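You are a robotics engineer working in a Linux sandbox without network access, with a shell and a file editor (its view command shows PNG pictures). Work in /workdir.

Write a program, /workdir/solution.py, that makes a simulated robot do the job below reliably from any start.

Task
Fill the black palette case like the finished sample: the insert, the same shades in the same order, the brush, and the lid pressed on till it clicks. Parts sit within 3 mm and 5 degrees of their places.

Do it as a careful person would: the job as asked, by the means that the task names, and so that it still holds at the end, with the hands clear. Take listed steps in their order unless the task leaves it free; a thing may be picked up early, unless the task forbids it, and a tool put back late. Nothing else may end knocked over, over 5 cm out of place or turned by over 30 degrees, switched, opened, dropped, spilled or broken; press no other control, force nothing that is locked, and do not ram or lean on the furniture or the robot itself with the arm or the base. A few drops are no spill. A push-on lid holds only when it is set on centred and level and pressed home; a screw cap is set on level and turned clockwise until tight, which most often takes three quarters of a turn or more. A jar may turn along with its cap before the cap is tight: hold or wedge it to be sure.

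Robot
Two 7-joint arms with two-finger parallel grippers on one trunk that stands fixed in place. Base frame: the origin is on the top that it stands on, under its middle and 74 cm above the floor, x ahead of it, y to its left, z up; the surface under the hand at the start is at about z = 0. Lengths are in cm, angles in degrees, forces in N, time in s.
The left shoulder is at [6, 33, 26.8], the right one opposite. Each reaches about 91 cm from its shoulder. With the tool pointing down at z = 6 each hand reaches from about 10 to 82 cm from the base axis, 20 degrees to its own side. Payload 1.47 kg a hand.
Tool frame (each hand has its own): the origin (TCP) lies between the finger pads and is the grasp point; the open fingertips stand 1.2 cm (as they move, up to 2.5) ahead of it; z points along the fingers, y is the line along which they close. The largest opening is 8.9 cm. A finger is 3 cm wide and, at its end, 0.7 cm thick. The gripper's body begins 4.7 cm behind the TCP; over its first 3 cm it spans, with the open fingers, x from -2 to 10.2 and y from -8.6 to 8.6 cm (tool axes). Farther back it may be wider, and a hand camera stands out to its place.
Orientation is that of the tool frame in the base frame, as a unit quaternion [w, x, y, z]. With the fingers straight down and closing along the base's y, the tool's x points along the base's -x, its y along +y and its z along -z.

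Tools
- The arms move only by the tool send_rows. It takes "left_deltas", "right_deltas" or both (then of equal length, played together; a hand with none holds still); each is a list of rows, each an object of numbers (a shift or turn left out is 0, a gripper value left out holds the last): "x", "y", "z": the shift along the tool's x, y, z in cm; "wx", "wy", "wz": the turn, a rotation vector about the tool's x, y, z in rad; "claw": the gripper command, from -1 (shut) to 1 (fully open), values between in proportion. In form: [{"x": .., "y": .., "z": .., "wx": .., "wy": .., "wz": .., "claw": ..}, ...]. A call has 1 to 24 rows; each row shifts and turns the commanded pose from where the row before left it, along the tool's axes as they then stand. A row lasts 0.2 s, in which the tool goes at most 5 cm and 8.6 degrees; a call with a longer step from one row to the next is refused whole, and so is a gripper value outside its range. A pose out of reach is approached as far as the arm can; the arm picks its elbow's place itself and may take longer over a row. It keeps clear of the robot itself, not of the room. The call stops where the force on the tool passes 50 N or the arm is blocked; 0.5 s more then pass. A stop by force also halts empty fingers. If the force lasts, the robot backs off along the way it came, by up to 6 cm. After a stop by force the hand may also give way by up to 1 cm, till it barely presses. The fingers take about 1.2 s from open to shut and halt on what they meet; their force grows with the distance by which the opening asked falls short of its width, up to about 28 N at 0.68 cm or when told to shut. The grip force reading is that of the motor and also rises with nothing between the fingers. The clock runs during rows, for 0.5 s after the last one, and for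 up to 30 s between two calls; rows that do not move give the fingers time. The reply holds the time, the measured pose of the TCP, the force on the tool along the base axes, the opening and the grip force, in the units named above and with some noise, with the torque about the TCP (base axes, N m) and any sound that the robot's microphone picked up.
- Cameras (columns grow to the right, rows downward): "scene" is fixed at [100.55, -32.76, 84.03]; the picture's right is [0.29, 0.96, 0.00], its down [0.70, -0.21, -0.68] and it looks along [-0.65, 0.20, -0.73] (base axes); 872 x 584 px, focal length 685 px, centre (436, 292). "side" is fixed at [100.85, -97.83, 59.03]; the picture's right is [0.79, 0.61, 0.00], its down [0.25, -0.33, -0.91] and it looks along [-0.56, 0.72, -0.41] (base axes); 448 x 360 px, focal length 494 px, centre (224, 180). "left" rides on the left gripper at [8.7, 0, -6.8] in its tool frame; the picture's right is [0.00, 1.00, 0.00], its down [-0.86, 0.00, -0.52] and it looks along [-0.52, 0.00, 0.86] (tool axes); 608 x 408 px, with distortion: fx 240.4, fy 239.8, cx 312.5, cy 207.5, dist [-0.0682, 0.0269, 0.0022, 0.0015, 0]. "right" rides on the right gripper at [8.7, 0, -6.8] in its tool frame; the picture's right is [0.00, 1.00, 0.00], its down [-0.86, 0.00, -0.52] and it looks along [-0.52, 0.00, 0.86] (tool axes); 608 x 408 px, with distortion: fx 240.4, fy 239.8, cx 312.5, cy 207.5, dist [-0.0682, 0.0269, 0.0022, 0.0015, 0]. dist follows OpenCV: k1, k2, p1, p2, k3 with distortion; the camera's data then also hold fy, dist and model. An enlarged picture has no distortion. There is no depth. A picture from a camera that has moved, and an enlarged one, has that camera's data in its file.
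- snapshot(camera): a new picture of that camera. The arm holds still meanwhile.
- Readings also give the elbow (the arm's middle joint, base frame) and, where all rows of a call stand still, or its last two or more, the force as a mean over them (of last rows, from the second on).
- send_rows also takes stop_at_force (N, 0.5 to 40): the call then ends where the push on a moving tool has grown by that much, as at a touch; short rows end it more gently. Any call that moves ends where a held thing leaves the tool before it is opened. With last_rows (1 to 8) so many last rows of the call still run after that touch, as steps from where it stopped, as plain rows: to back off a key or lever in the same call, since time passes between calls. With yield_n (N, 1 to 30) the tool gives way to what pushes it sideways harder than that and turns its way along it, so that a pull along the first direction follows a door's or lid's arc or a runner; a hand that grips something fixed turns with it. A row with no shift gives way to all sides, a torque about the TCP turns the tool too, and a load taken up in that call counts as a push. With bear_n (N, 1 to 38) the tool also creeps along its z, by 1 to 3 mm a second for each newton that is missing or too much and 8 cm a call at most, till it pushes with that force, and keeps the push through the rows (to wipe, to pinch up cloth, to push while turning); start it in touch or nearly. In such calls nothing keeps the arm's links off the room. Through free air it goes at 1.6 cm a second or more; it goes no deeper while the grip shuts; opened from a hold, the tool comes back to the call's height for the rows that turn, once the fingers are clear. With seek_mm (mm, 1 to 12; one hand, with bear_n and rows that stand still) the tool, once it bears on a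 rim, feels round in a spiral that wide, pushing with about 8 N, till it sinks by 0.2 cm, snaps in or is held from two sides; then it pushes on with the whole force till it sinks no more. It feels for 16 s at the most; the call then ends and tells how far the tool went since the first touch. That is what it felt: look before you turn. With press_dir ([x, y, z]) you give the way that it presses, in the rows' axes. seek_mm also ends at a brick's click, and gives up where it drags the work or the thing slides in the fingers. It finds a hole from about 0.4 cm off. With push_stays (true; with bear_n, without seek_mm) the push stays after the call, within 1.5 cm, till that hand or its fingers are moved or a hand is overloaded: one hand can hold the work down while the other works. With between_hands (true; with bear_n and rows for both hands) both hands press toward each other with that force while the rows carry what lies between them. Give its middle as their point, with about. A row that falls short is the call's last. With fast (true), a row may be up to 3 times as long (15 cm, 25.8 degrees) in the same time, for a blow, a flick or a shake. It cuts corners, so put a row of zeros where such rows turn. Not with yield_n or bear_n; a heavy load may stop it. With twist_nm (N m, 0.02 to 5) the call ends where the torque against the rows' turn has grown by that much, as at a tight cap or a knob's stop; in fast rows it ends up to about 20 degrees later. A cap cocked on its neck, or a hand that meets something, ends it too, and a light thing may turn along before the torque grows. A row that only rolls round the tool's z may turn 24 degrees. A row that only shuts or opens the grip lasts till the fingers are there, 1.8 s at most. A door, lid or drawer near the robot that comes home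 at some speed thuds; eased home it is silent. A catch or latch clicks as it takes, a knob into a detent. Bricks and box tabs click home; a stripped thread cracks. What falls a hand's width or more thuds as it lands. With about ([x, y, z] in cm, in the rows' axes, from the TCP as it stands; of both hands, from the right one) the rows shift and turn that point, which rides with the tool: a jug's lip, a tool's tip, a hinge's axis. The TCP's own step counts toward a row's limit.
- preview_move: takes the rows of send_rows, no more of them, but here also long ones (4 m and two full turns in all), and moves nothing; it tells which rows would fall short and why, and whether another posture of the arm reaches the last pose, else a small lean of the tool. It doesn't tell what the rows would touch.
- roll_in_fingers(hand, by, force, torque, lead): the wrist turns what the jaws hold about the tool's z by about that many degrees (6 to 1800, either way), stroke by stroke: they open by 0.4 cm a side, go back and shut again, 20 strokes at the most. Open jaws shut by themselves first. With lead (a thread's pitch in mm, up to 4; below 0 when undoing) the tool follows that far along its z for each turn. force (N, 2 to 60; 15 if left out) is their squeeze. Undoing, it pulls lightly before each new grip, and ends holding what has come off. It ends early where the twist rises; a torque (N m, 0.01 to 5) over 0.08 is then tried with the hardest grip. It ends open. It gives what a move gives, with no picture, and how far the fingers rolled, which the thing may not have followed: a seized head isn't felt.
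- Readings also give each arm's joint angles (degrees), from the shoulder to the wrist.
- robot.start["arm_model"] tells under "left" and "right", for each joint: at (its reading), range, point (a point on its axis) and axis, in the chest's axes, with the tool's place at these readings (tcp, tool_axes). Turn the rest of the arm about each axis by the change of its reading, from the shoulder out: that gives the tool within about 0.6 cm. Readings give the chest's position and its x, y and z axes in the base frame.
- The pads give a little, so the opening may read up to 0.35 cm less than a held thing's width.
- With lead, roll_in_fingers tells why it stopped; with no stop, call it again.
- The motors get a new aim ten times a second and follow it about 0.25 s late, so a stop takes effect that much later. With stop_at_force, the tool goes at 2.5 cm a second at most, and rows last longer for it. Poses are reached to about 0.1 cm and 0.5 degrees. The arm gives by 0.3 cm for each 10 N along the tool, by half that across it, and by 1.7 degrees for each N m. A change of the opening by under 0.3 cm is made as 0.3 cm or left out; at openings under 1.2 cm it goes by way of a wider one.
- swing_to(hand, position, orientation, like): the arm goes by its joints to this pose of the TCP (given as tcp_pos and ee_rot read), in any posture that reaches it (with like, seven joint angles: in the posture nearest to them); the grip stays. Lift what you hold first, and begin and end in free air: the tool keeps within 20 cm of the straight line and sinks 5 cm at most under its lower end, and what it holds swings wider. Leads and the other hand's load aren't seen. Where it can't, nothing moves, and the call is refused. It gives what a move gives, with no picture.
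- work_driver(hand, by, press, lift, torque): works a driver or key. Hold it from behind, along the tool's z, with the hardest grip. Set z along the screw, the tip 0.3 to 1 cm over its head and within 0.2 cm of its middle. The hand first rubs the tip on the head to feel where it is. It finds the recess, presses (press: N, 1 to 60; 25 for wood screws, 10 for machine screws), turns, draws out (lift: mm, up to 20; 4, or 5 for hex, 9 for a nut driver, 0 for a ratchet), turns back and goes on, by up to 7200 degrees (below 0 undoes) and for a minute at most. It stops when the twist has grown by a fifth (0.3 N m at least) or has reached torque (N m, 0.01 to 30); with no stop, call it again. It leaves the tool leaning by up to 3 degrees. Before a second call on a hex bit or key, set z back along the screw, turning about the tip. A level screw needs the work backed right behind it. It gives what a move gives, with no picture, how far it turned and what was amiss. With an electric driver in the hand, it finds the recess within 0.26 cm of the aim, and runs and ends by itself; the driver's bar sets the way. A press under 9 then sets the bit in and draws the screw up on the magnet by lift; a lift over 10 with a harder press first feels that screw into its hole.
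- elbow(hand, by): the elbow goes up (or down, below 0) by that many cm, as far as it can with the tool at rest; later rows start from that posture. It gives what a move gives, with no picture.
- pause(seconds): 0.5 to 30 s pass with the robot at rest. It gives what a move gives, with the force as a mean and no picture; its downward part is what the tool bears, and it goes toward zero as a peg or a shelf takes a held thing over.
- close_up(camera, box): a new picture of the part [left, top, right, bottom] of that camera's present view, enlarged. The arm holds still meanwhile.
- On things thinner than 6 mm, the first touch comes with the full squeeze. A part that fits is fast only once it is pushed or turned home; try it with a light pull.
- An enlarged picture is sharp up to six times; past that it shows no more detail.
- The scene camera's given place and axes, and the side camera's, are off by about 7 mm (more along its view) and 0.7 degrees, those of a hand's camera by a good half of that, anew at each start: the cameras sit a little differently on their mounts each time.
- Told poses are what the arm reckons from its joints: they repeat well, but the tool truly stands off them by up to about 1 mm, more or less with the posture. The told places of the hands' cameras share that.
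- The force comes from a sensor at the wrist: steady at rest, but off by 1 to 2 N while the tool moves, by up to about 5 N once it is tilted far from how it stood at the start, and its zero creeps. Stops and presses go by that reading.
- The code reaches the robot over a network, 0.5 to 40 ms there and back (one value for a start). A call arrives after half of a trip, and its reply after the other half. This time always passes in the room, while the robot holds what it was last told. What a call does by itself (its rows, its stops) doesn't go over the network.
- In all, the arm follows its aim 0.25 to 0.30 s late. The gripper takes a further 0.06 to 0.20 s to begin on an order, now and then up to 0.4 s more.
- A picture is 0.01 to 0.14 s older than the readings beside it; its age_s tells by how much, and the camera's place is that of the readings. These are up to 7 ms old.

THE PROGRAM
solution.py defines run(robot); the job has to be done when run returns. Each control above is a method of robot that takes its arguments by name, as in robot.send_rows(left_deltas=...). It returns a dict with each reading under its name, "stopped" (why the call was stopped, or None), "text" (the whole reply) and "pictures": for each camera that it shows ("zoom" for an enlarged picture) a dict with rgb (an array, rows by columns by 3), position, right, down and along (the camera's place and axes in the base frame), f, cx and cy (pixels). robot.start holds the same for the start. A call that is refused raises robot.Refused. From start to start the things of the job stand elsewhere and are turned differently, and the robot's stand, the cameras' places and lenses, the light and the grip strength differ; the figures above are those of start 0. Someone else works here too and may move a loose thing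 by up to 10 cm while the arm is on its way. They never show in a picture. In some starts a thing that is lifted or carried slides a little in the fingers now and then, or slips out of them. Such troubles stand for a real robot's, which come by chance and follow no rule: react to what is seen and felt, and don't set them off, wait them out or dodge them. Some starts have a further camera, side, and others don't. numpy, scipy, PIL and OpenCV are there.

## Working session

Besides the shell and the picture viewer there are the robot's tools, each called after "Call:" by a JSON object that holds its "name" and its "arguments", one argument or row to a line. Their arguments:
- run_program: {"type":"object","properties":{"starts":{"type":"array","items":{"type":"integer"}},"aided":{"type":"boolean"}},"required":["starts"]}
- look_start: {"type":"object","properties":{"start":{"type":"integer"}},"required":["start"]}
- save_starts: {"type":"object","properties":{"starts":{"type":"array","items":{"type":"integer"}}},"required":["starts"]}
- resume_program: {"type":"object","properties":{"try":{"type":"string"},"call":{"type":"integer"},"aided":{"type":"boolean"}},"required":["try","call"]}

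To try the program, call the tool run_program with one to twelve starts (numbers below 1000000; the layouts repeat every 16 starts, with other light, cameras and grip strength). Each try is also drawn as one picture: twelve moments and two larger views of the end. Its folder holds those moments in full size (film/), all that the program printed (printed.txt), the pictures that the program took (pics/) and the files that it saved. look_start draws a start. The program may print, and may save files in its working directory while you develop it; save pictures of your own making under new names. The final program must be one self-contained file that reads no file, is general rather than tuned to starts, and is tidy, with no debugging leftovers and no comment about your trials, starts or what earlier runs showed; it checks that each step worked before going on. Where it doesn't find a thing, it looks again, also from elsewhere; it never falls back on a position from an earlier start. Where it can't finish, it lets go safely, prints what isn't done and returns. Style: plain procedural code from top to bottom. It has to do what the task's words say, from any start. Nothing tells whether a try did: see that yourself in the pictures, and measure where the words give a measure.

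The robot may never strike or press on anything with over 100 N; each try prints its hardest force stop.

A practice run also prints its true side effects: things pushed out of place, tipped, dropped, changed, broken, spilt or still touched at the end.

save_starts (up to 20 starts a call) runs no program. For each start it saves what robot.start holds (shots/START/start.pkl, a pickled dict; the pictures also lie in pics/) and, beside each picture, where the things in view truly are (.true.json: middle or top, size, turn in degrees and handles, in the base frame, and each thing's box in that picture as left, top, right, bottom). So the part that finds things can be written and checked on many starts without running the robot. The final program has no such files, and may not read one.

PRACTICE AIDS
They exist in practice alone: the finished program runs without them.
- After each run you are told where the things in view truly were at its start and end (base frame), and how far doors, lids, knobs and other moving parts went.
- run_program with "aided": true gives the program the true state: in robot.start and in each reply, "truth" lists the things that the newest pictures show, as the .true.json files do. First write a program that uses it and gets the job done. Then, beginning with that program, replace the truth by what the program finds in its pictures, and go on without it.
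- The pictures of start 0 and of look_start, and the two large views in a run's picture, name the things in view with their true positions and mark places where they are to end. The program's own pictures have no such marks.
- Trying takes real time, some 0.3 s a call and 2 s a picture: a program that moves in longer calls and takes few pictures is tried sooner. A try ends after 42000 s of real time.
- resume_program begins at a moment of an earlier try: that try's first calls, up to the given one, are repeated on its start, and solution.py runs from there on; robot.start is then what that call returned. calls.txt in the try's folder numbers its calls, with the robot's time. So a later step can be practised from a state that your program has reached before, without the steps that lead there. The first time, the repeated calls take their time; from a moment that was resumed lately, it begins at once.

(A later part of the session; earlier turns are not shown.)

Call:
{"name": "run_program", "arguments": {
  "starts": [0]
}}

```text
start 0: the program ran to its end; ended at 104 s after 109 calls; force stops 0; side effects: none; picture: runs/004_start0/film.png
truly, at the start (base frame, cm): palette insert middle [22.3, 5.8, 1.5], turned -42.0 degrees; pink eyeshadow middle [52.6, -37.2, 2.3], turned 135.0 degrees; cream eyeshadow middle [44.4, -29.1, 2.3], turned 135.0 degrees; purple eyeshadow middle [62.4, -27.3, 2.3], turned 135.0 degrees; orange eyeshadow middle [54.3, -19.2, 2.3], turned 135.0 degrees; brown eyeshadow middle [53.5, -28.3, 2.3], turned 135.0 degrees; eye brush middle [30.6, 6.6, 2.1], turned 135.0 degrees; palette lid middle [13.7, -6.2, 1.4], turned 43.0 degrees; blue eyeshadow middle [48.5, -33.2, 2.3], turned 135.0 degrees; finished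 sample middle [30.1, -23.6, 3.9], turned 135.0 degrees; green eyeshadow middle [49.4, -24.2, 2.3], turned 135.0 degrees; palette case middle [37.7, -16.0, 1.5], turned 135.0 degrees; palette kit board middle [38.4, -15.3, 1.1], turned 135.0 degrees
truly, at the end (base frame, cm): palette insert middle [22.3, 5.8, 1.5], turned -42.0 degrees; pink eyeshadow middle [52.6, -37.2, 2.3], turned 135.0 degrees; cream eyeshadow middle [44.4, -29.1, 2.3], turned 135.0 degrees; purple eyeshadow middle [62.4, -27.3, 2.3], turned 135.0 degrees; orange eyeshadow middle [54.3, -19.2, 2.3], turned 135.0 degrees; brown eyeshadow middle [53.5, -28.3, 2.3], turned 135.0 degrees; eye brush middle [30.6, 6.6, 2.1], turned 135.0 degrees; palette lid middle [13.7, -6.2, 1.4], turned 43.0 degrees; finished sample middle [30.1, -23.6, 3.9], turned 135.0 degrees; palette case middle [37.7, -16.0, 1.5], turned 135.0 degrees; palette kit board middle [38.4, -15.3, 1.1], turned 135.0 degrees; green eyeshadow middle [49.4, -24.2, 2.3], turned 135.0 degrees; blue eyeshadow middle [48.5, -33.2, 2.3], turned 135.0 degrees
the arm would meet the robot's body; short by 2.9 cm and 8.0 degrees; no clear posture reaches the last pose from here; it does with the tool turned by [8.0, 13.0, 0.0] degrees about the base axes)", 'right hand would fall short': "row 1 (row 1: the arm would meet the robot's body; short by 2.9 cm and 8.0 degrees; no clear posture reaches the last pose from here; it does with the tool turned by [8.0, 13.0, 0.0] degrees about the base axes)", 'pictures': {}}
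[4, -4, 4] 57 {'stopped': None, 'text': "right hand would fall short: row 1 (row 1: the arm would meet the robot's body; short by 5.3 cm and 8.0 degrees; no clear posture reaches the last pose from here)", 'right hand would fall short': "row 1 (row 1: the arm would meet the robot's body; short by 5.3 cm and 8.0 degrees; no clear posture reaches the last pose from here)", 'pictures': {}}
[4, -4, 4] 147 {'stopped': None, 'text': "right hand would fall short: row 1 (row 1: the arm would meet the robot's body; short by 5.2 cm and 12.0 degrees; no clear posture reaches the last pose from here; it does with the tool turned by [29.0, 6.0, 0.0] degrees about the base axes)", 'right hand would fall short': "row 1 (row 1: the arm would meet the robot's body; short by 5.2 cm and 12.0 degrees; no clear posture reaches the last pose from here; it does with the tool turned by [29.0, 6.0, 0.0] degrees about the base axes)", 'pictures': {}}
[0, 0, 20] 57 {'stopped': None, 'text': "right hand would fall short: row 1 (row 1: the arm would meet the robot's body; short by 6.0 cm and 8.0 degrees; no clear posture reaches the last pose from here; it does with the tool turned by [-25.0, 16.0, 0.0] degrees about the base axes)", 'right hand would fall short': "row 1 (row 1: the arm would meet the robot's body; short by 6.0 cm and 8.0 degrees; no clear posture reaches the last pose from here; it does with the tool turned by [-25.0, 16.0, 0.0] degrees about the base axes)", 'pictures': {}}
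[0, 0, 20] 147 {'stopped': None, 'text': "right hand would fall short: row 1 (row 1: the arm would meet the robot's body; short by 1.9 cm and 4.0 degrees; no clear posture reaches the last pose from here; it does with the tool turned by [-6.0, 29.0, 0.0] degrees about the base axes)", 'right hand would fall short': "row 1 (row 1: the arm would meet the robot's body; short by 1.9 cm and 4.0 degrees; no clear posture reaches the last pose from here; it does with the tool turned by [-6.0, 29.0, 0.0] degrees about the base axes)", 'pictures': {}}
```

```bash
cd /workdir; cut -c1-230 runs/004_start0/printed.txt | grep -v '^move' | head -23; python3 -c "
import pickle, numpy as np, cv2
P=pickle.load(open('runs/004_start0/P.pkl','rb'))
k=['grip_open','grip_side','grip_3','fingers3','pole0','pole1']
ims=[cv2.resize(P[n]['rgb'][:,:,::-1],(608,410)) for n in k]
cv2.imwrite('tmp/a.png',np.vstack([np.hstack(ims[0:3]),np.hstack(ims[3:6])]))
"
```

```text
first [-0.02  0.03  0.  ] [ 0.24 -0.03  0.04] | fix [-0.03  0.04  0.  ] [-0.18  0.15  0.09] | fix [-0.02  0.03  0.  ] [-0.18  0.15  0.09] | [69.6, -24.7, -42.7, 136.4, -2.0, 65.9, -103.9] [6.3, -42.38, 55.0]
first [-0.03  0.08 -0.06] [-0.15 -0.06 -0.08] | fix [-0.04  0.04 -0.02] [ 0.21 -0.09  0.28] | fix [ 0.05 -0.02 -0.04] [ 0.26  0.02 -0.23] | [67.3, -12.2, -38.7, 149.4, -12.0, 41.0, -96.8] [8.21, -36.29, 56.31]
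first [-0.02  0.05 -0.1 ] [ 0.23 -0.    0.11] | fix [-0.03  0.03  0.02] [-0.11  0.11  0.11] | fix [-0.04  0.06  0.02] [-0.23  0.23  0.11] | [74.0, -14.9, -46.6, 150.2, -16.4, 41.1, -139.0] [8.59, -37.89, 56.0]
first [-0.03  0.11  0.02] [ 0.32  0.16 -0.  ] | fix [ 0.03 -0.01  0.03] [-0.16  0.16 -0.  ] | fix [-0.09  0.02 -0.08] [-0.   -0.32 -0.  ] | [60.8, -10.1, -32.3, 148.3, -8.1, 40.8, -54.9] [8.1, -34.99, 56.4]
first [-0.01  0.11  0.05] [-0.04  0.11 -0.03] | fix [-0.05  0.01 -0.06] [-0.04  0.11 -0.03] | fix [ 0.06 -0.03  0.09] [ 0.11  0.04 -0.03] | [54.5, -9.2, -26.3, 148.4, -6.5, 40.0, -11.6] [7.91, -34.39, 56.5]
first [-0.01  0.1   0.03] [ 0.    0.   -0.23] | fix [-0.02 -0.02  0.05] [0.   0.   0.28] | fix [0.   0.06 0.  ] [0.   0.   0.03] | [46.9, -9.6, -20.0, 149.0, -5.0, 40.2, 76.0] [7.3, -34.2, 56.49]
first [-0.03  0.09  0.06] [ 0.03 -0.01 -0.06] | fix [ 0.02 -0.04 -0.05] [-0.01 -0.11 -0.05] | fix [-0.02  0.09  0.06] [-0.01 -0.11 -0.05] | [45.9, -11.5, -1.2, 150.6, -35.7, 46.8, 115.8] [5.6, -33.6, 56.6]
first [-0.02  0.04  0.11] [-0.15 -0.09  0.18] | fix [ 0.01  0.06 -0.07] [-0.11  0.05  0.32] | fix [-0.04  0.06  0.05] [-0.2  -0.05 -0.23] | [60.1, -38.0, -53.2, 170.4, -49.3, 19.4, 7.7] [1.89, -48.6, 51.8]
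first [-0.04  0.12  0.01] [-0.15  0.18  0.2 ] | fix [ 0.01 -0.01  0.01] [-0.11  0.19 -0.17] | fix [ 0.   -0.01  0.01] [-0.11  0.19 -0.17] | [106.5, -61.2, -86.2, 134.2, -40.0, 69.0, -85.9] [18.31, -55.99, 41.2]
first [-0.12  0.03  0.05] [-0.08 -0.09 -0.07] | fix [-0.03  0.01 -0.06] [-0.08 -0.09 -0.07] | fix [-0.02  0.03  0.07] [-0.08 -0.09 -0.07] | [140.6, -50.3, -87.7, 141.7, -38.4, 43.7, -53.7] [26.59, -43.2, 45.69]
first [-0.09  0.04 -0.01] [-0.11  0.02  0.2 ] | fix [-0.01  0.03  0.03] [-0.07 -0.09  0.19] | fix [-0.02  0.04  0.04] [-0.11 -0.08 -0.29] | [104.0, -14.0, -36.7, 153.8, -41.3, 23.8, 57.6] [9.81, -35.1, 56.29]
first [-0.11  0.03  0.04] [ 0.    0.   -0.08] | fix [-0.03  0.01 -0.03] [ 0.    0.   -0.08] | fix [-0.03  0.   -0.03] [ 0.    0.   -0.08] | [133.6, 9.1, -66.7, 138.0, 13.3, 39.1, -78.4] [4.91, -24.79, 55.4]
first [-0.05  0.02 -0.  ] [ 0.17  0.2  -0.11] | fix [-0.04  0.01  0.02] [-0.04 -0.23 -0.21] | fix [-0.09 -0.07 -0.02] [-0.28  0.23  0.12] | [126.6, -40.3, -118.8, 111.8, -16.8, 64.4, -119.2] [22.19, -47.0, 47.51]
first [-0.15  0.03  0.01] [-0.09  0.21  0.08] | fix [ 0.04 -0.01  0.01] [-0.09  0.21 -0.03] | fix [ 0.02  0.01 -0.  ] [-0.12 -0.3  -0.03] | [142.0, -10.8, -131.9, 135.8, -12.8, 37.8, -25.3] [15.4, -35.42, 54.89]
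first [-0.09 -0.04 -0.05] [0.04 0.11 0.13] | fix [ 0.02 -0.06  0.07] [0.04 0.11 0.13] | fix [-0.06  0.07 -0.03] [0.04 0.11 0.13] | [130.0, -20.9, -119.7, 130.6, -27.7, 42.0, -104.9] [17.79, -39.9, 53.18]
first [-0.08 -0.04  0.04] [ 0.19  0.37 -0.12] | fix [ 0.01 -0.06  0.05] [ 0.02 -0.24  0.39] | fix [-0.05 -0.03 -0.06] [-0.47  0.01 -0.15] | [62.4, -42.4, -49.9, 148.8, -12.9, 70.2, -106.6] [1.59, -50.2, 50.69]
first [-0.07 -0.03 -0.04] [0.04 0.51 0.23] | fix [-0.07 -0.03 -0.02] [-0.11 -0.04  0.08] | fix [-0.05 -0.02 -0.01] [-0.11 -0.04  0.08] | [39.5, -30.9, -13.7, 152.4, -8.2, 58.0, -12.9] [-1.41, -40.71, 54.61]
first [-0.06 -0.04  0.06] [-0.06  0.49 -0.04] | fix [-0.07 -0.06 -0.04] [-0.22  0.01 -0.08] | fix [ 0.04  0.01 -0.03] [ 0.1  -0.02  0.24] | [47.5, -46.4, -28.1, 159.6, -12.9, 59.3, -57.0] [-4.31, -48.0, 50.39]
[10, -10, 4] 57 {'stopped': None, 'text': 'every row is in reach', 'every row is in reach': '', 'pictures': {}}
[10, -10, 4] 147 {'stopped': None, 'text': 'every row is in reach', 'every row is in reach': '', 'pictures': {}}
[7, -7, 4] 57 {'stopped': None, 'text': "right hand would fall short: row 1 (row 1: the arm would meet the robot's body; short by 1.9 cm and 3.0 degrees; no clear posture reaches the last pose from here; it does with the tool turn
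[7, -7, 4] 147 {'stopped': None, 'text': "right hand would fall short: row 1 (row 1: the arm would meet the robot's body; short by 2.9 cm and 8.0 degrees; no clear posture reaches the last pose from here; it does with the tool tur
[4, -4, 4] 57 {'stopped': None, 'text': "right hand would fall short: row 1 (row 1: the arm would meet the robot's body; short by 5.3 cm and 8.0 degrees; no clear posture reaches the last pose from here)", 'right hand would fall s
```

View /workdir/tmp/a.png

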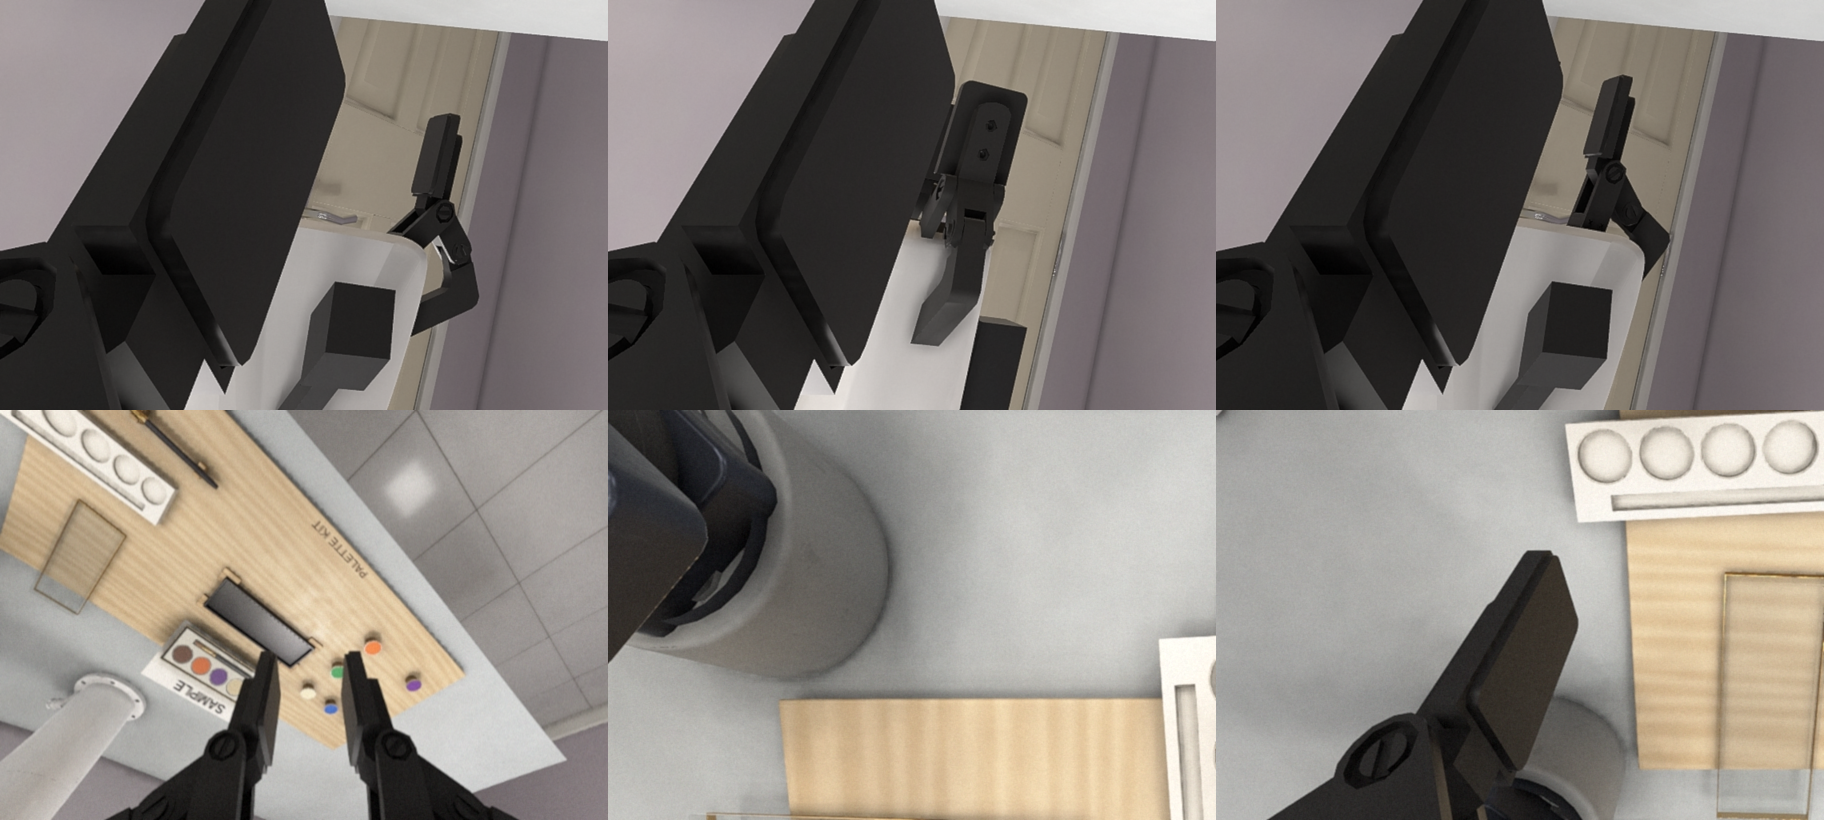

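```bash
cd /workdir; cat > dev/meas.py <<'EOF'
import numpy as np, cv2, pickle, sys
from scipy.spatial.transform import Rotation as Rot
from scipy.optimize import least_squares
from scipy.ndimage import gaussian_filter1d
P=pickle.load(open('runs/004_start0/P.pkl','rb'))
def view_of(pic):
    u,_,vt=np.linalg.svd(np.column_stack([pic['right'],pic['down'],pic['along']]))
    return dict(rgb=pic['rgb'].astype(np.float32),C=np.array(pic['position'],float),R=u@vt,f=pic['f'],cx=pic['cx'],cy=pic['cy'])
def cam(v,c): return v['C']+v['R']@c[:3], v['R']@Rot.from_rotvec(c[3:]).as_matrix()
def proj(v,X,c):
    C,R=cam(v,c); d=(X-C)@R
    return np.stack([v['cx']+v['f']*d[...,0]/d[...,2],v['cy']+v['f']*d[...,1]/d[...,2]],-1)
def samp(v,uv):
    m=(uv-0.5).astype(np.float32); sh=m.shape[:-1]
    return cv2.remap(v['rgb'],m.reshape(sh[0],-1,2),None,cv2.INTER_LINEAR,borderValue=(np.nan,)*3).reshape(*sh,3)
def edges(v,c,X,N,T,chan,reach):
    s=np.linspace(-reach,reach,61); t=np.linspace(-.1,.1,5)
    G=X[:,None,None]+s[None,:,None,None]*N[:,None,None]+t[None,None,:,None]*T[:,None,None]
    pr=chan(samp(v,proj(v,G,c)).mean(2))
    pxs=np.linalg.norm(proj(v,X+N*(s[1]-s[0]),c)-proj(v,X,c),axis=1).mean()
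    g=gaussian_filter1d(pr,max(0.8/pxs,.7),axis=1,order=1,mode='nearest')
    ok=np.isfinite(g).all(1); g=np.nan_to_num(g)
    k=g[:,1:-1].argmax(1)+1; i=np.arange(len(X))
    a,b,d=g[i,k-1],g[i,k],g[i,k+1]
    ok&=(b>a)&(b>d)&(b>0.3*np.median(b))
    off=s[k]+(s[1]-s[0])*0.5*(a-d)/np.minimum(a-2*b+d,-1e-9)
    uv=proj(v,X+off[:,None]*N,c); tt=proj(v,X+T*.01,c)-proj(v,X,c); n=tt[:,::-1]*[1,-1]; n/=np.linalg.norm(n,axis=1,keepdims=True)
    return ok,uv,n
def rect(L,W,drop,Cl,m=.4,c=(0,0),nl=40,nw=14):
    X=[];N=[]
    for ax,h,o,n in((0,L/2,W/2,nw),(1,W/2,L/2,nl)):
        for sg in(-1,1):
            p=np.zeros((n,3));p[:,ax]=sg*h;p[:,1-ax]=np.linspace(-o+min(m,o/2),o-min(m,o/2),n);p[:,:2]+=c
            if Cl[ax]*sg>h:p[:,2]=-drop
            q=np.zeros((n,3));q[:,ax]=sg;X.append(p);N.append(q)
    return np.vstack(X),np.vstack(N)
def circ(r,c=(0,0),z=0,n=48):
    a=np.arange(n)*2*np.pi/n;N=np.column_stack([np.cos(a),np.sin(a),0*a]);return N*r+[c[0],c[1],z],N
def Rz(y): return Rot.from_euler('z',y,degrees=True).as_matrix()
def world(model,q,v,c):
    R=Rz(q[3]);Cl=R.T@(cam(v,c)[0]-q[:3]);X,N=model(q[4:],Cl)
    return X@R.T+q[:3],N@R.T,np.cross([0,0,1],N)@R.T
def joint(names,model,q,c,chan,reaches,freec=False,fixed=(),draw=None):
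    V=[view_of(P[n]) for n in names];q=np.array(q,float);c=np.array(c,float)
    fr=[i for i in range(len(q)) if i not in fixed]
    for reach in reaches:
        O=[edges(v,c,*world(model,q,v,c),chan,reach) for v in V]
        def res(x,split=False):
            qq=q.copy();qq[fr]=x[:len(fr)];cc=x[len(fr):] if freec else c
            r=[(((proj(v,world(model,qq,v,cc)[0],cc)-uv)*n).sum(1)*np.linalg.norm(v['C']-qq[:3])/v['f'])[ok] for v,(ok,uv,n) in zip(V,O)]
            return r if split else np.concatenate(r)
        x=least_squares(res,np.r_[q[fr],c] if freec else q[fr],loss='cauchy',f_scale=max(reach/8,.02),x_scale='jac').x
        q[fr]=x[:len(fr)]
        if freec:c=x[len(fr):]
    print(names[0],np.round(q,3),'med res',[round(float(np.median(abs(r))),3) for r in res(x,True)])
    if draw:
        ims=[]
        for v,(ok,uv,n) in zip(V,O):
            im=cv2.resize(v['rgb'][:,:,::-1].astype(np.uint8),None,fx=1,fy=1)
            for p in proj(v,world(model,q,v,c)[0],c): cv2.circle(im,tuple(((p-.5)*16).astype(int).tolist()),10,(0,0,255),-1,cv2.LINE_AA,4)
            ims.append(im)
        while len(ims)%3: ims.append(ims[0]*0)
        cv2.imwrite(draw,np.vstack([np.hstack(ims[i:i+3]) for i in range(0,len(ims),3)]))
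    return q,c
lum=lambda p:p.mean(-1)
case=lambda d,Cl:rect(d[0],d[1],d[2],Cl)
if __name__=='__main__':
    np.set_printoptions(suppress=True,linewidth=200)
    names=['case%d'%i for i in range(9)]
    q,c=joint(names,case,[37.7,-16,2,135,16.6,5.8,1.1],np.zeros(6),lum,[1,.6,.3,.2],True,fixed=(4,5,6))
    print(c[:3],np.degrees(c[3:]))
    q,c=joint(names,case,q,c,lum,[.2,.15],True)
    print(c[:3],np.degrees(c[3:]))
    np.save('tmp/c0.npy',c)
    for n in names+['fullz']: joint([n],case,q,c,lum,[.2,.15],fixed=(4,5,6))
    for n in names[1:2]+['fullz','z6']: joint([n],case,q,c,lum,[.2,.15],fixed=(2,4,5,6))
    blue=lambda p:-p[...,2]
    ins=lambda d,Cl:rect(d[0],d[1],0,Cl)
    qi,_=joint(['ins0','ins1','ins2'],ins,[22.3,5.8,2,-42,15.9,5.1],c,blue,[.4,.2,.1])
    def pan(d,Cl): return circ(d[0])
    joint(['pan0','pan1','pan2'],pan,[49.4,-24.2,2.5,0,1.22],c,lambda p:p[...,0],[.3,.2,.1],fixed=(3,))
    for n in ['pan0','pan1','pan2']: joint([n],pan,[49.4,-24.2,2.5,0,1.225],c,lambda p:p[...,0],[.3,.2,.1],fixed=(3,4))
    sat=lambda p:-np.log((p[...,0]+8)/(p[...,2]+8))
    joint(['lid0','lid1','lid2'],case,[13.7,-6.2,1.25,43,16.6,5.8,.3],c,sat,[.4,.2,.1],fixed=(6,),draw='tmp/a.png')
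    # rectified views
    ims=[]
    for n in ('ins0','ins1'):
        v=view_of(P[n]);xs=np.arange(-8.5,8.5,.0125);ys=np.arange(3,-3,-.0125)
        G=np.stack([*np.meshgrid(xs,ys),np.zeros((len(ys),len(xs)))],-1)@Rz(qi[3]).T+qi[:3]
        im=np.nan_to_num(samp(v,proj(v,G,c)))[:,:,::-1].astype(np.uint8).copy()
        for x in range(-8,9): cv2.line(im,(int((x+8.5)*80),0),(int((x+8.5)*80),15),(0,0,255))
        for y in range(-2,3): cv2.line(im,(0,int((3-y)*80)),(15,int((3-y)*80)),(0,0,255))
        ims.append(im)
    cv2.imwrite('tmp/b.png',np.vstack(ims))
EOF
python3 dev/meas.py
```

```text
case0 [ 37.795 -16.178   1.912 135.518  16.6     5.8     1.1  ] med res [0.016, 0.023, 0.017, 0.032, 0.009, 0.015, 0.009, 0.05, 0.026]
[ 0.06225734 -0.31949004  0.38864632] [-0.51322987  0.15981443 -0.22283281]
case0 [ 37.756 -16.144   1.948 135.395  16.327   5.793   0.953] med res [0.007, 0.005, 0.013, 0.012, 0.008, 0.008, 0.01, 0.014, 0.02]
[ 0.07378166 -0.09646568  0.50550884] [ 0.05614254  0.12475107 -0.1439167 ]
case0 [ 37.746 -16.132   1.968 135.343  16.327   5.793   0.953] med res [0.007]
case1 [ 37.76  -16.146   1.945 135.316  16.327   5.793   0.953] med res [0.006]
case2 [ 37.766 -16.138   1.949 135.472  16.327   5.793   0.953] med res [0.007]
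case3 [ 37.73  -16.152   1.913 135.278  16.327   5.793   0.953] med res [0.005]
case4 [ 37.766 -16.146   1.951 135.446  16.327   5.793   0.953] med res [0.004]
case5 [ 37.734 -16.127   1.926 135.513  16.327   5.793   0.953] med res [0.005]
case6 [ 37.745 -16.125   1.91  135.374  16.327   5.793   0.953] med res [0.005]
case7 [ 37.768 -16.166   1.943 135.303  16.327   5.793   0.953] med res [0.006]
case8 [ 37.735 -16.151   1.931 135.379  16.327   5.793   0.953] med res [0.004]
fullz [ 37.809 -16.183   1.918 135.322  16.327   5.793   0.953] med res [0.011]
case1 [ 37.758 -16.144   1.948 135.317  16.327   5.793   0.953] med res [0.006]
fullz [ 37.78  -16.157   1.948 135.335  16.327   5.793   0.953] med res [0.015]
z6 [ 37.794 -16.167   1.948 135.281  16.327   5.793   0.953] med res [0.002]
ins0 [ 22.251   5.82    2.07  -41.733  15.806   5.061] med res [0.007, 0.004, 0.007]
pan0 [ 49.342 -24.178   2.433   0.      1.256] med res [0.024, 0.003, 0.008]
pan0 [ 49.288 -24.163   2.773   0.      1.225] med res [0.0]
pan1 [ 49.466 -24.061   2.708   0.      1.225] med res [0.001]
pan2 [ 49.227 -24.048   2.733   0.      1.225] med res [0.001]
lid0 [13.754 -6.143  1.395 43.546 16.542  5.799  0.3  ] med res [0.008, 0.012, 0.015]
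```

View /workdir/tmp/b.png

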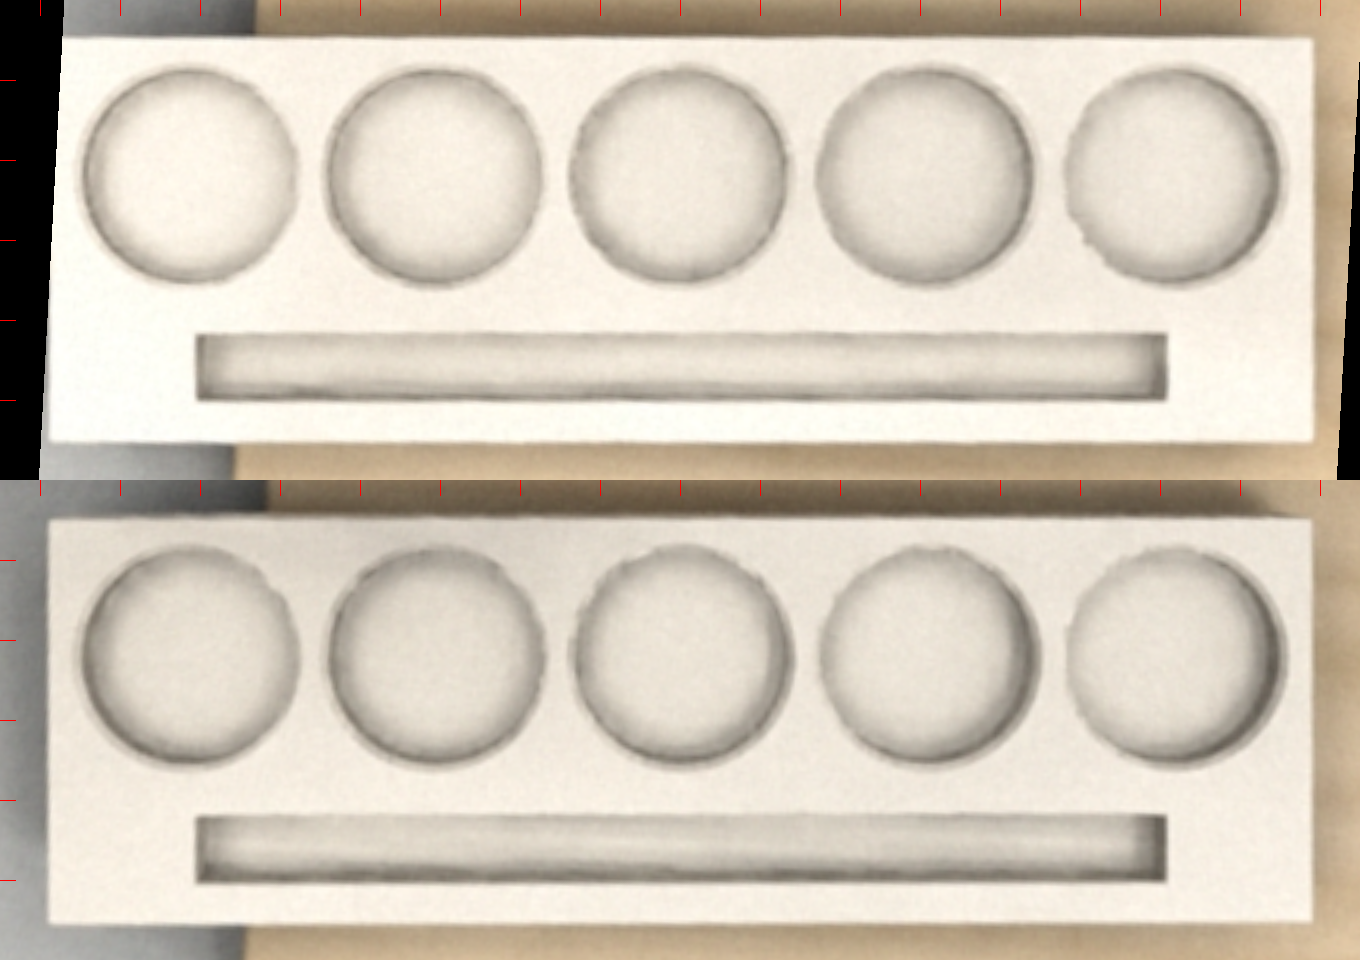

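View /workdir/tmp/a.png

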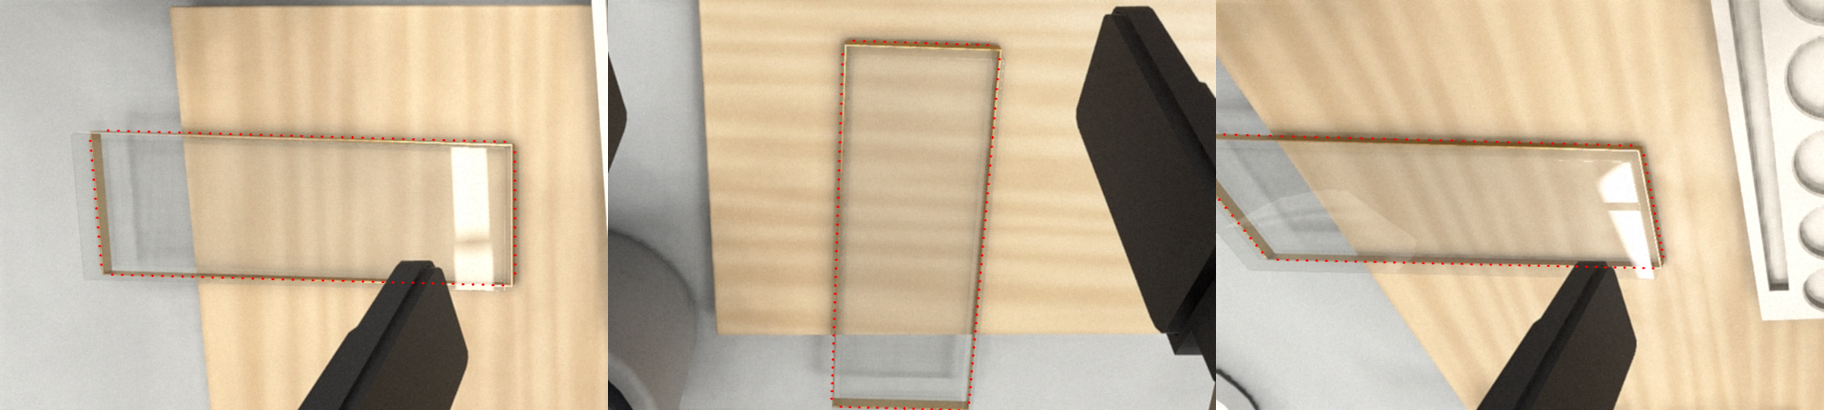

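```bash
cd /workdir; cat > tmp/t1.py <<'EOF'
import sys; sys.path.insert(0,'dev')
from meas import *
np.set_printoptions(suppress=True,linewidth=200)
c=np.load('tmp/c0.npy'); q=np.array([ 37.756,-16.144,1.948,135.395,16.327,5.793,0.953])
ims=[]
for n in ('case0','case6','case7'):
    v=view_of(P[n]);xs=np.arange(-9.5,9.5,1/70);ys=np.arange(3.3,0,-1/70)
    G=np.stack([*np.meshgrid(xs,ys),np.zeros((len(ys),len(xs)))],-1)@Rz(q[3]).T+q[:3]
    im=(255*(np.nan_to_num(samp(v,proj(v,G,c)))/255)**.5)[:,:,::-1].astype(np.uint8).copy()
    for x in (-8.3,-8,8,8.3): cv2.line(im,(int((x+9.5)*70),200),(int((x+9.5)*70),230),(0,0,255))
    ims.append(im)
cv2.imwrite('tmp/b.png',np.vstack(ims))
EOF
python3 tmp/t1.py
```

```text
(no output)
```

View /workdir/tmp/b.png

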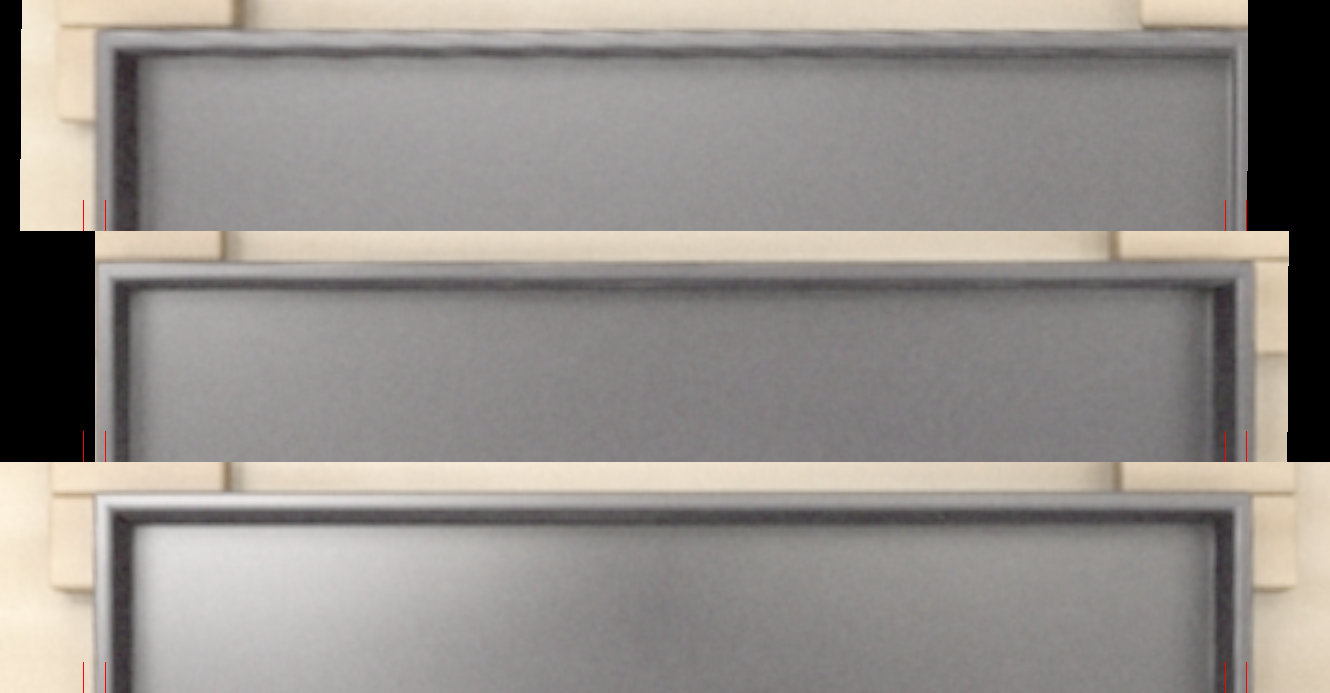

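```bash
cd /workdir; cat > tmp/t1.py <<'EOF'
import sys; sys.path.insert(0,'dev')
from meas import *
np.set_printoptions(suppress=True,linewidth=200)
wood=lambda p:p[...,0]-p[...,2]
names=['case%d'%i for i in range(9)]
q,c=joint(names,case,[37.7,-16,2,135,16.6,5.8,1.1],np.zeros(6),wood,[1,.6,.4,.3,.2],True,fixed=(4,5,6))
print(c[:3],np.degrees(c[3:]))
q,c=joint(names,case,q,c,wood,[.3,.2,.15],True)
print(c[:3],np.degrees(c[3:]))
q,c=joint(names,case,q,c,lambda p:p[...,0],[.12,.1],True)
print(c[:3],np.degrees(c[3:]))
np.save('tmp/c0.npy',c)
for n in names+['fullz']: joint([n],case,q,c,lambda p:p[...,0],[.15,.1],fixed=(4,5,6))
for n in names[1:2]+['fullz','z6']: joint([n],case,q,c,lambda p:p[...,0],[.15,.1],fixed=(2,4,5,6))
qi,_=joint(['ins0','ins1','ins2'],lambda d,Cl:rect(d[0],d[1],0,Cl),[22.3,5.8,2,-42,15.9,5.1],c,lambda p:-p[...,2],[.4,.2,.1])
def pan(d,Cl): return circ(d[0])
joint(['pan0','pan1','pan2'],pan,[49.4,-24.2,2.5,0,1.22],c,lambda p:p[...,0],[.3,.2,.1],fixed=(3,))
sat=lambda p:-np.log((p[...,0]+8)/(p[...,2]+8))
joint(['lid0','lid1','lid2'],case,[13.7,-6.2,1.25,43,16.6,5.8,.3],c,sat,[.4,.2,.1],fixed=(6,))
def rectify(n,R,o,xr,yr,k):
    v=view_of(P[n]);xs=np.arange(-xr,xr,1/k);ys=np.arange(yr,-yr,-1/k)
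    G=np.stack([*np.meshgrid(xs,ys),np.zeros((len(ys),len(xs)))],-1)@R.T+o
    im=np.nan_to_num(samp(v,proj(v,G,c)))[:,:,::-1].astype(np.uint8).copy()
    for x in range(-int(xr),int(xr)+1): cv2.line(im,(int((x+xr)*k),0),(int((x+xr)*k),15 if x else 30),(0,0,255))
    for y in range(-int(yr),int(yr)+1): cv2.line(im,(0,int((yr-y)*k)),(15 if y else 30,int((yr-y)*k)),(0,0,255))
    return im
a=np.vstack([rectify('brush%d'%i,Rz(135.3),[30.6,6.6,2.1],7,.8,100) for i in range(3)])
u=Rz(135.3)
b=np.hstack([rectify('sample%d'%i,u@Rot.from_euler('x',30,degrees=True).as_matrix(),q[:3]*[1,1,0]+u@[0,9.05,4.1],10,4,35) for i in range(2)])
cv2.imwrite('tmp/b.png',np.vstack([a[:,:1400],b[:,:1400]]))
EOF
python3 tmp/t1.py
```

```text
case0 [ 37.657 -16.039   1.955 135.223  16.6     5.8     1.1  ] med res [0.014, 0.01, 0.011, 0.012, 0.012, 0.008, 0.009, 0.01, 0.013]
[ 0.07453902 -0.0719968   0.41634497] [0.13166614 0.12589395 0.03193863]
case0 [ 37.663 -16.047   1.945 135.275  16.497   5.749   0.975] med res [0.005, 0.006, 0.007, 0.006, 0.006, 0.006, 0.009, 0.012, 0.014]
[ 0.07993974 -0.06993785  0.57075555] [ 0.13484361  0.1100629  -0.02082474]
case0 [ 37.662 -16.051   1.944 135.34   16.547   5.779   0.952] med res [0.007, 0.005, 0.014, 0.011, 0.006, 0.009, 0.011, 0.013, 0.021]
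[ 0.07566387 -0.08701491  0.54662272] [ 0.09480672  0.12104504 -0.08975578]
case0 [ 37.645 -16.033   1.975 135.295  16.547   5.779   0.952] med res [0.006]
case1 [ 37.672 -16.058   1.932 135.263  16.547   5.779   0.952] med res [0.005]
case2 [ 37.683 -16.05    1.932 135.424  16.547   5.779   0.952] med res [0.006]
case3 [ 37.637 -16.045   1.921 135.227  16.547   5.779   0.952] med res [0.005]
case4 [ 37.675 -16.048   1.955 135.388  16.547   5.779   0.952] med res [0.004]
case5 [ 37.634 -16.03    1.924 135.467  16.547   5.779   0.952] med res [0.004]
case6 [ 37.651 -16.032   1.915 135.327  16.547   5.779   0.952] med res [0.005]
case7 [ 37.679 -16.068   1.952 135.256  16.547   5.779   0.952] med res [0.005]
case8 [ 37.642 -16.057   1.927 135.32   16.547   5.779   0.952] med res [0.005]
fullz [ 37.693 -16.074   1.928 135.296  16.547   5.779   0.952] med res [0.007]
case1 [ 37.662 -16.049   1.944 135.266  16.547   5.779   0.952] med res [0.005]
fullz [ 37.691 -16.073   1.944 135.3    16.547   5.779   0.952] med res [0.007]
z6 [ 37.707 -16.073   1.944 135.262  16.547   5.779   0.952] med res [0.001]
ins0 [ 22.252   5.82    2.054 -41.785  15.783   5.054] med res [0.007, 0.004, 0.007]
pan0 [ 49.343 -24.178   2.434   0.      1.252] med res [0.024, 0.003, 0.008]
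lid0 [13.76  -6.108  1.39  43.477 16.511  5.785  0.3  ] med res [0.009, 0.012, 0.016]
```

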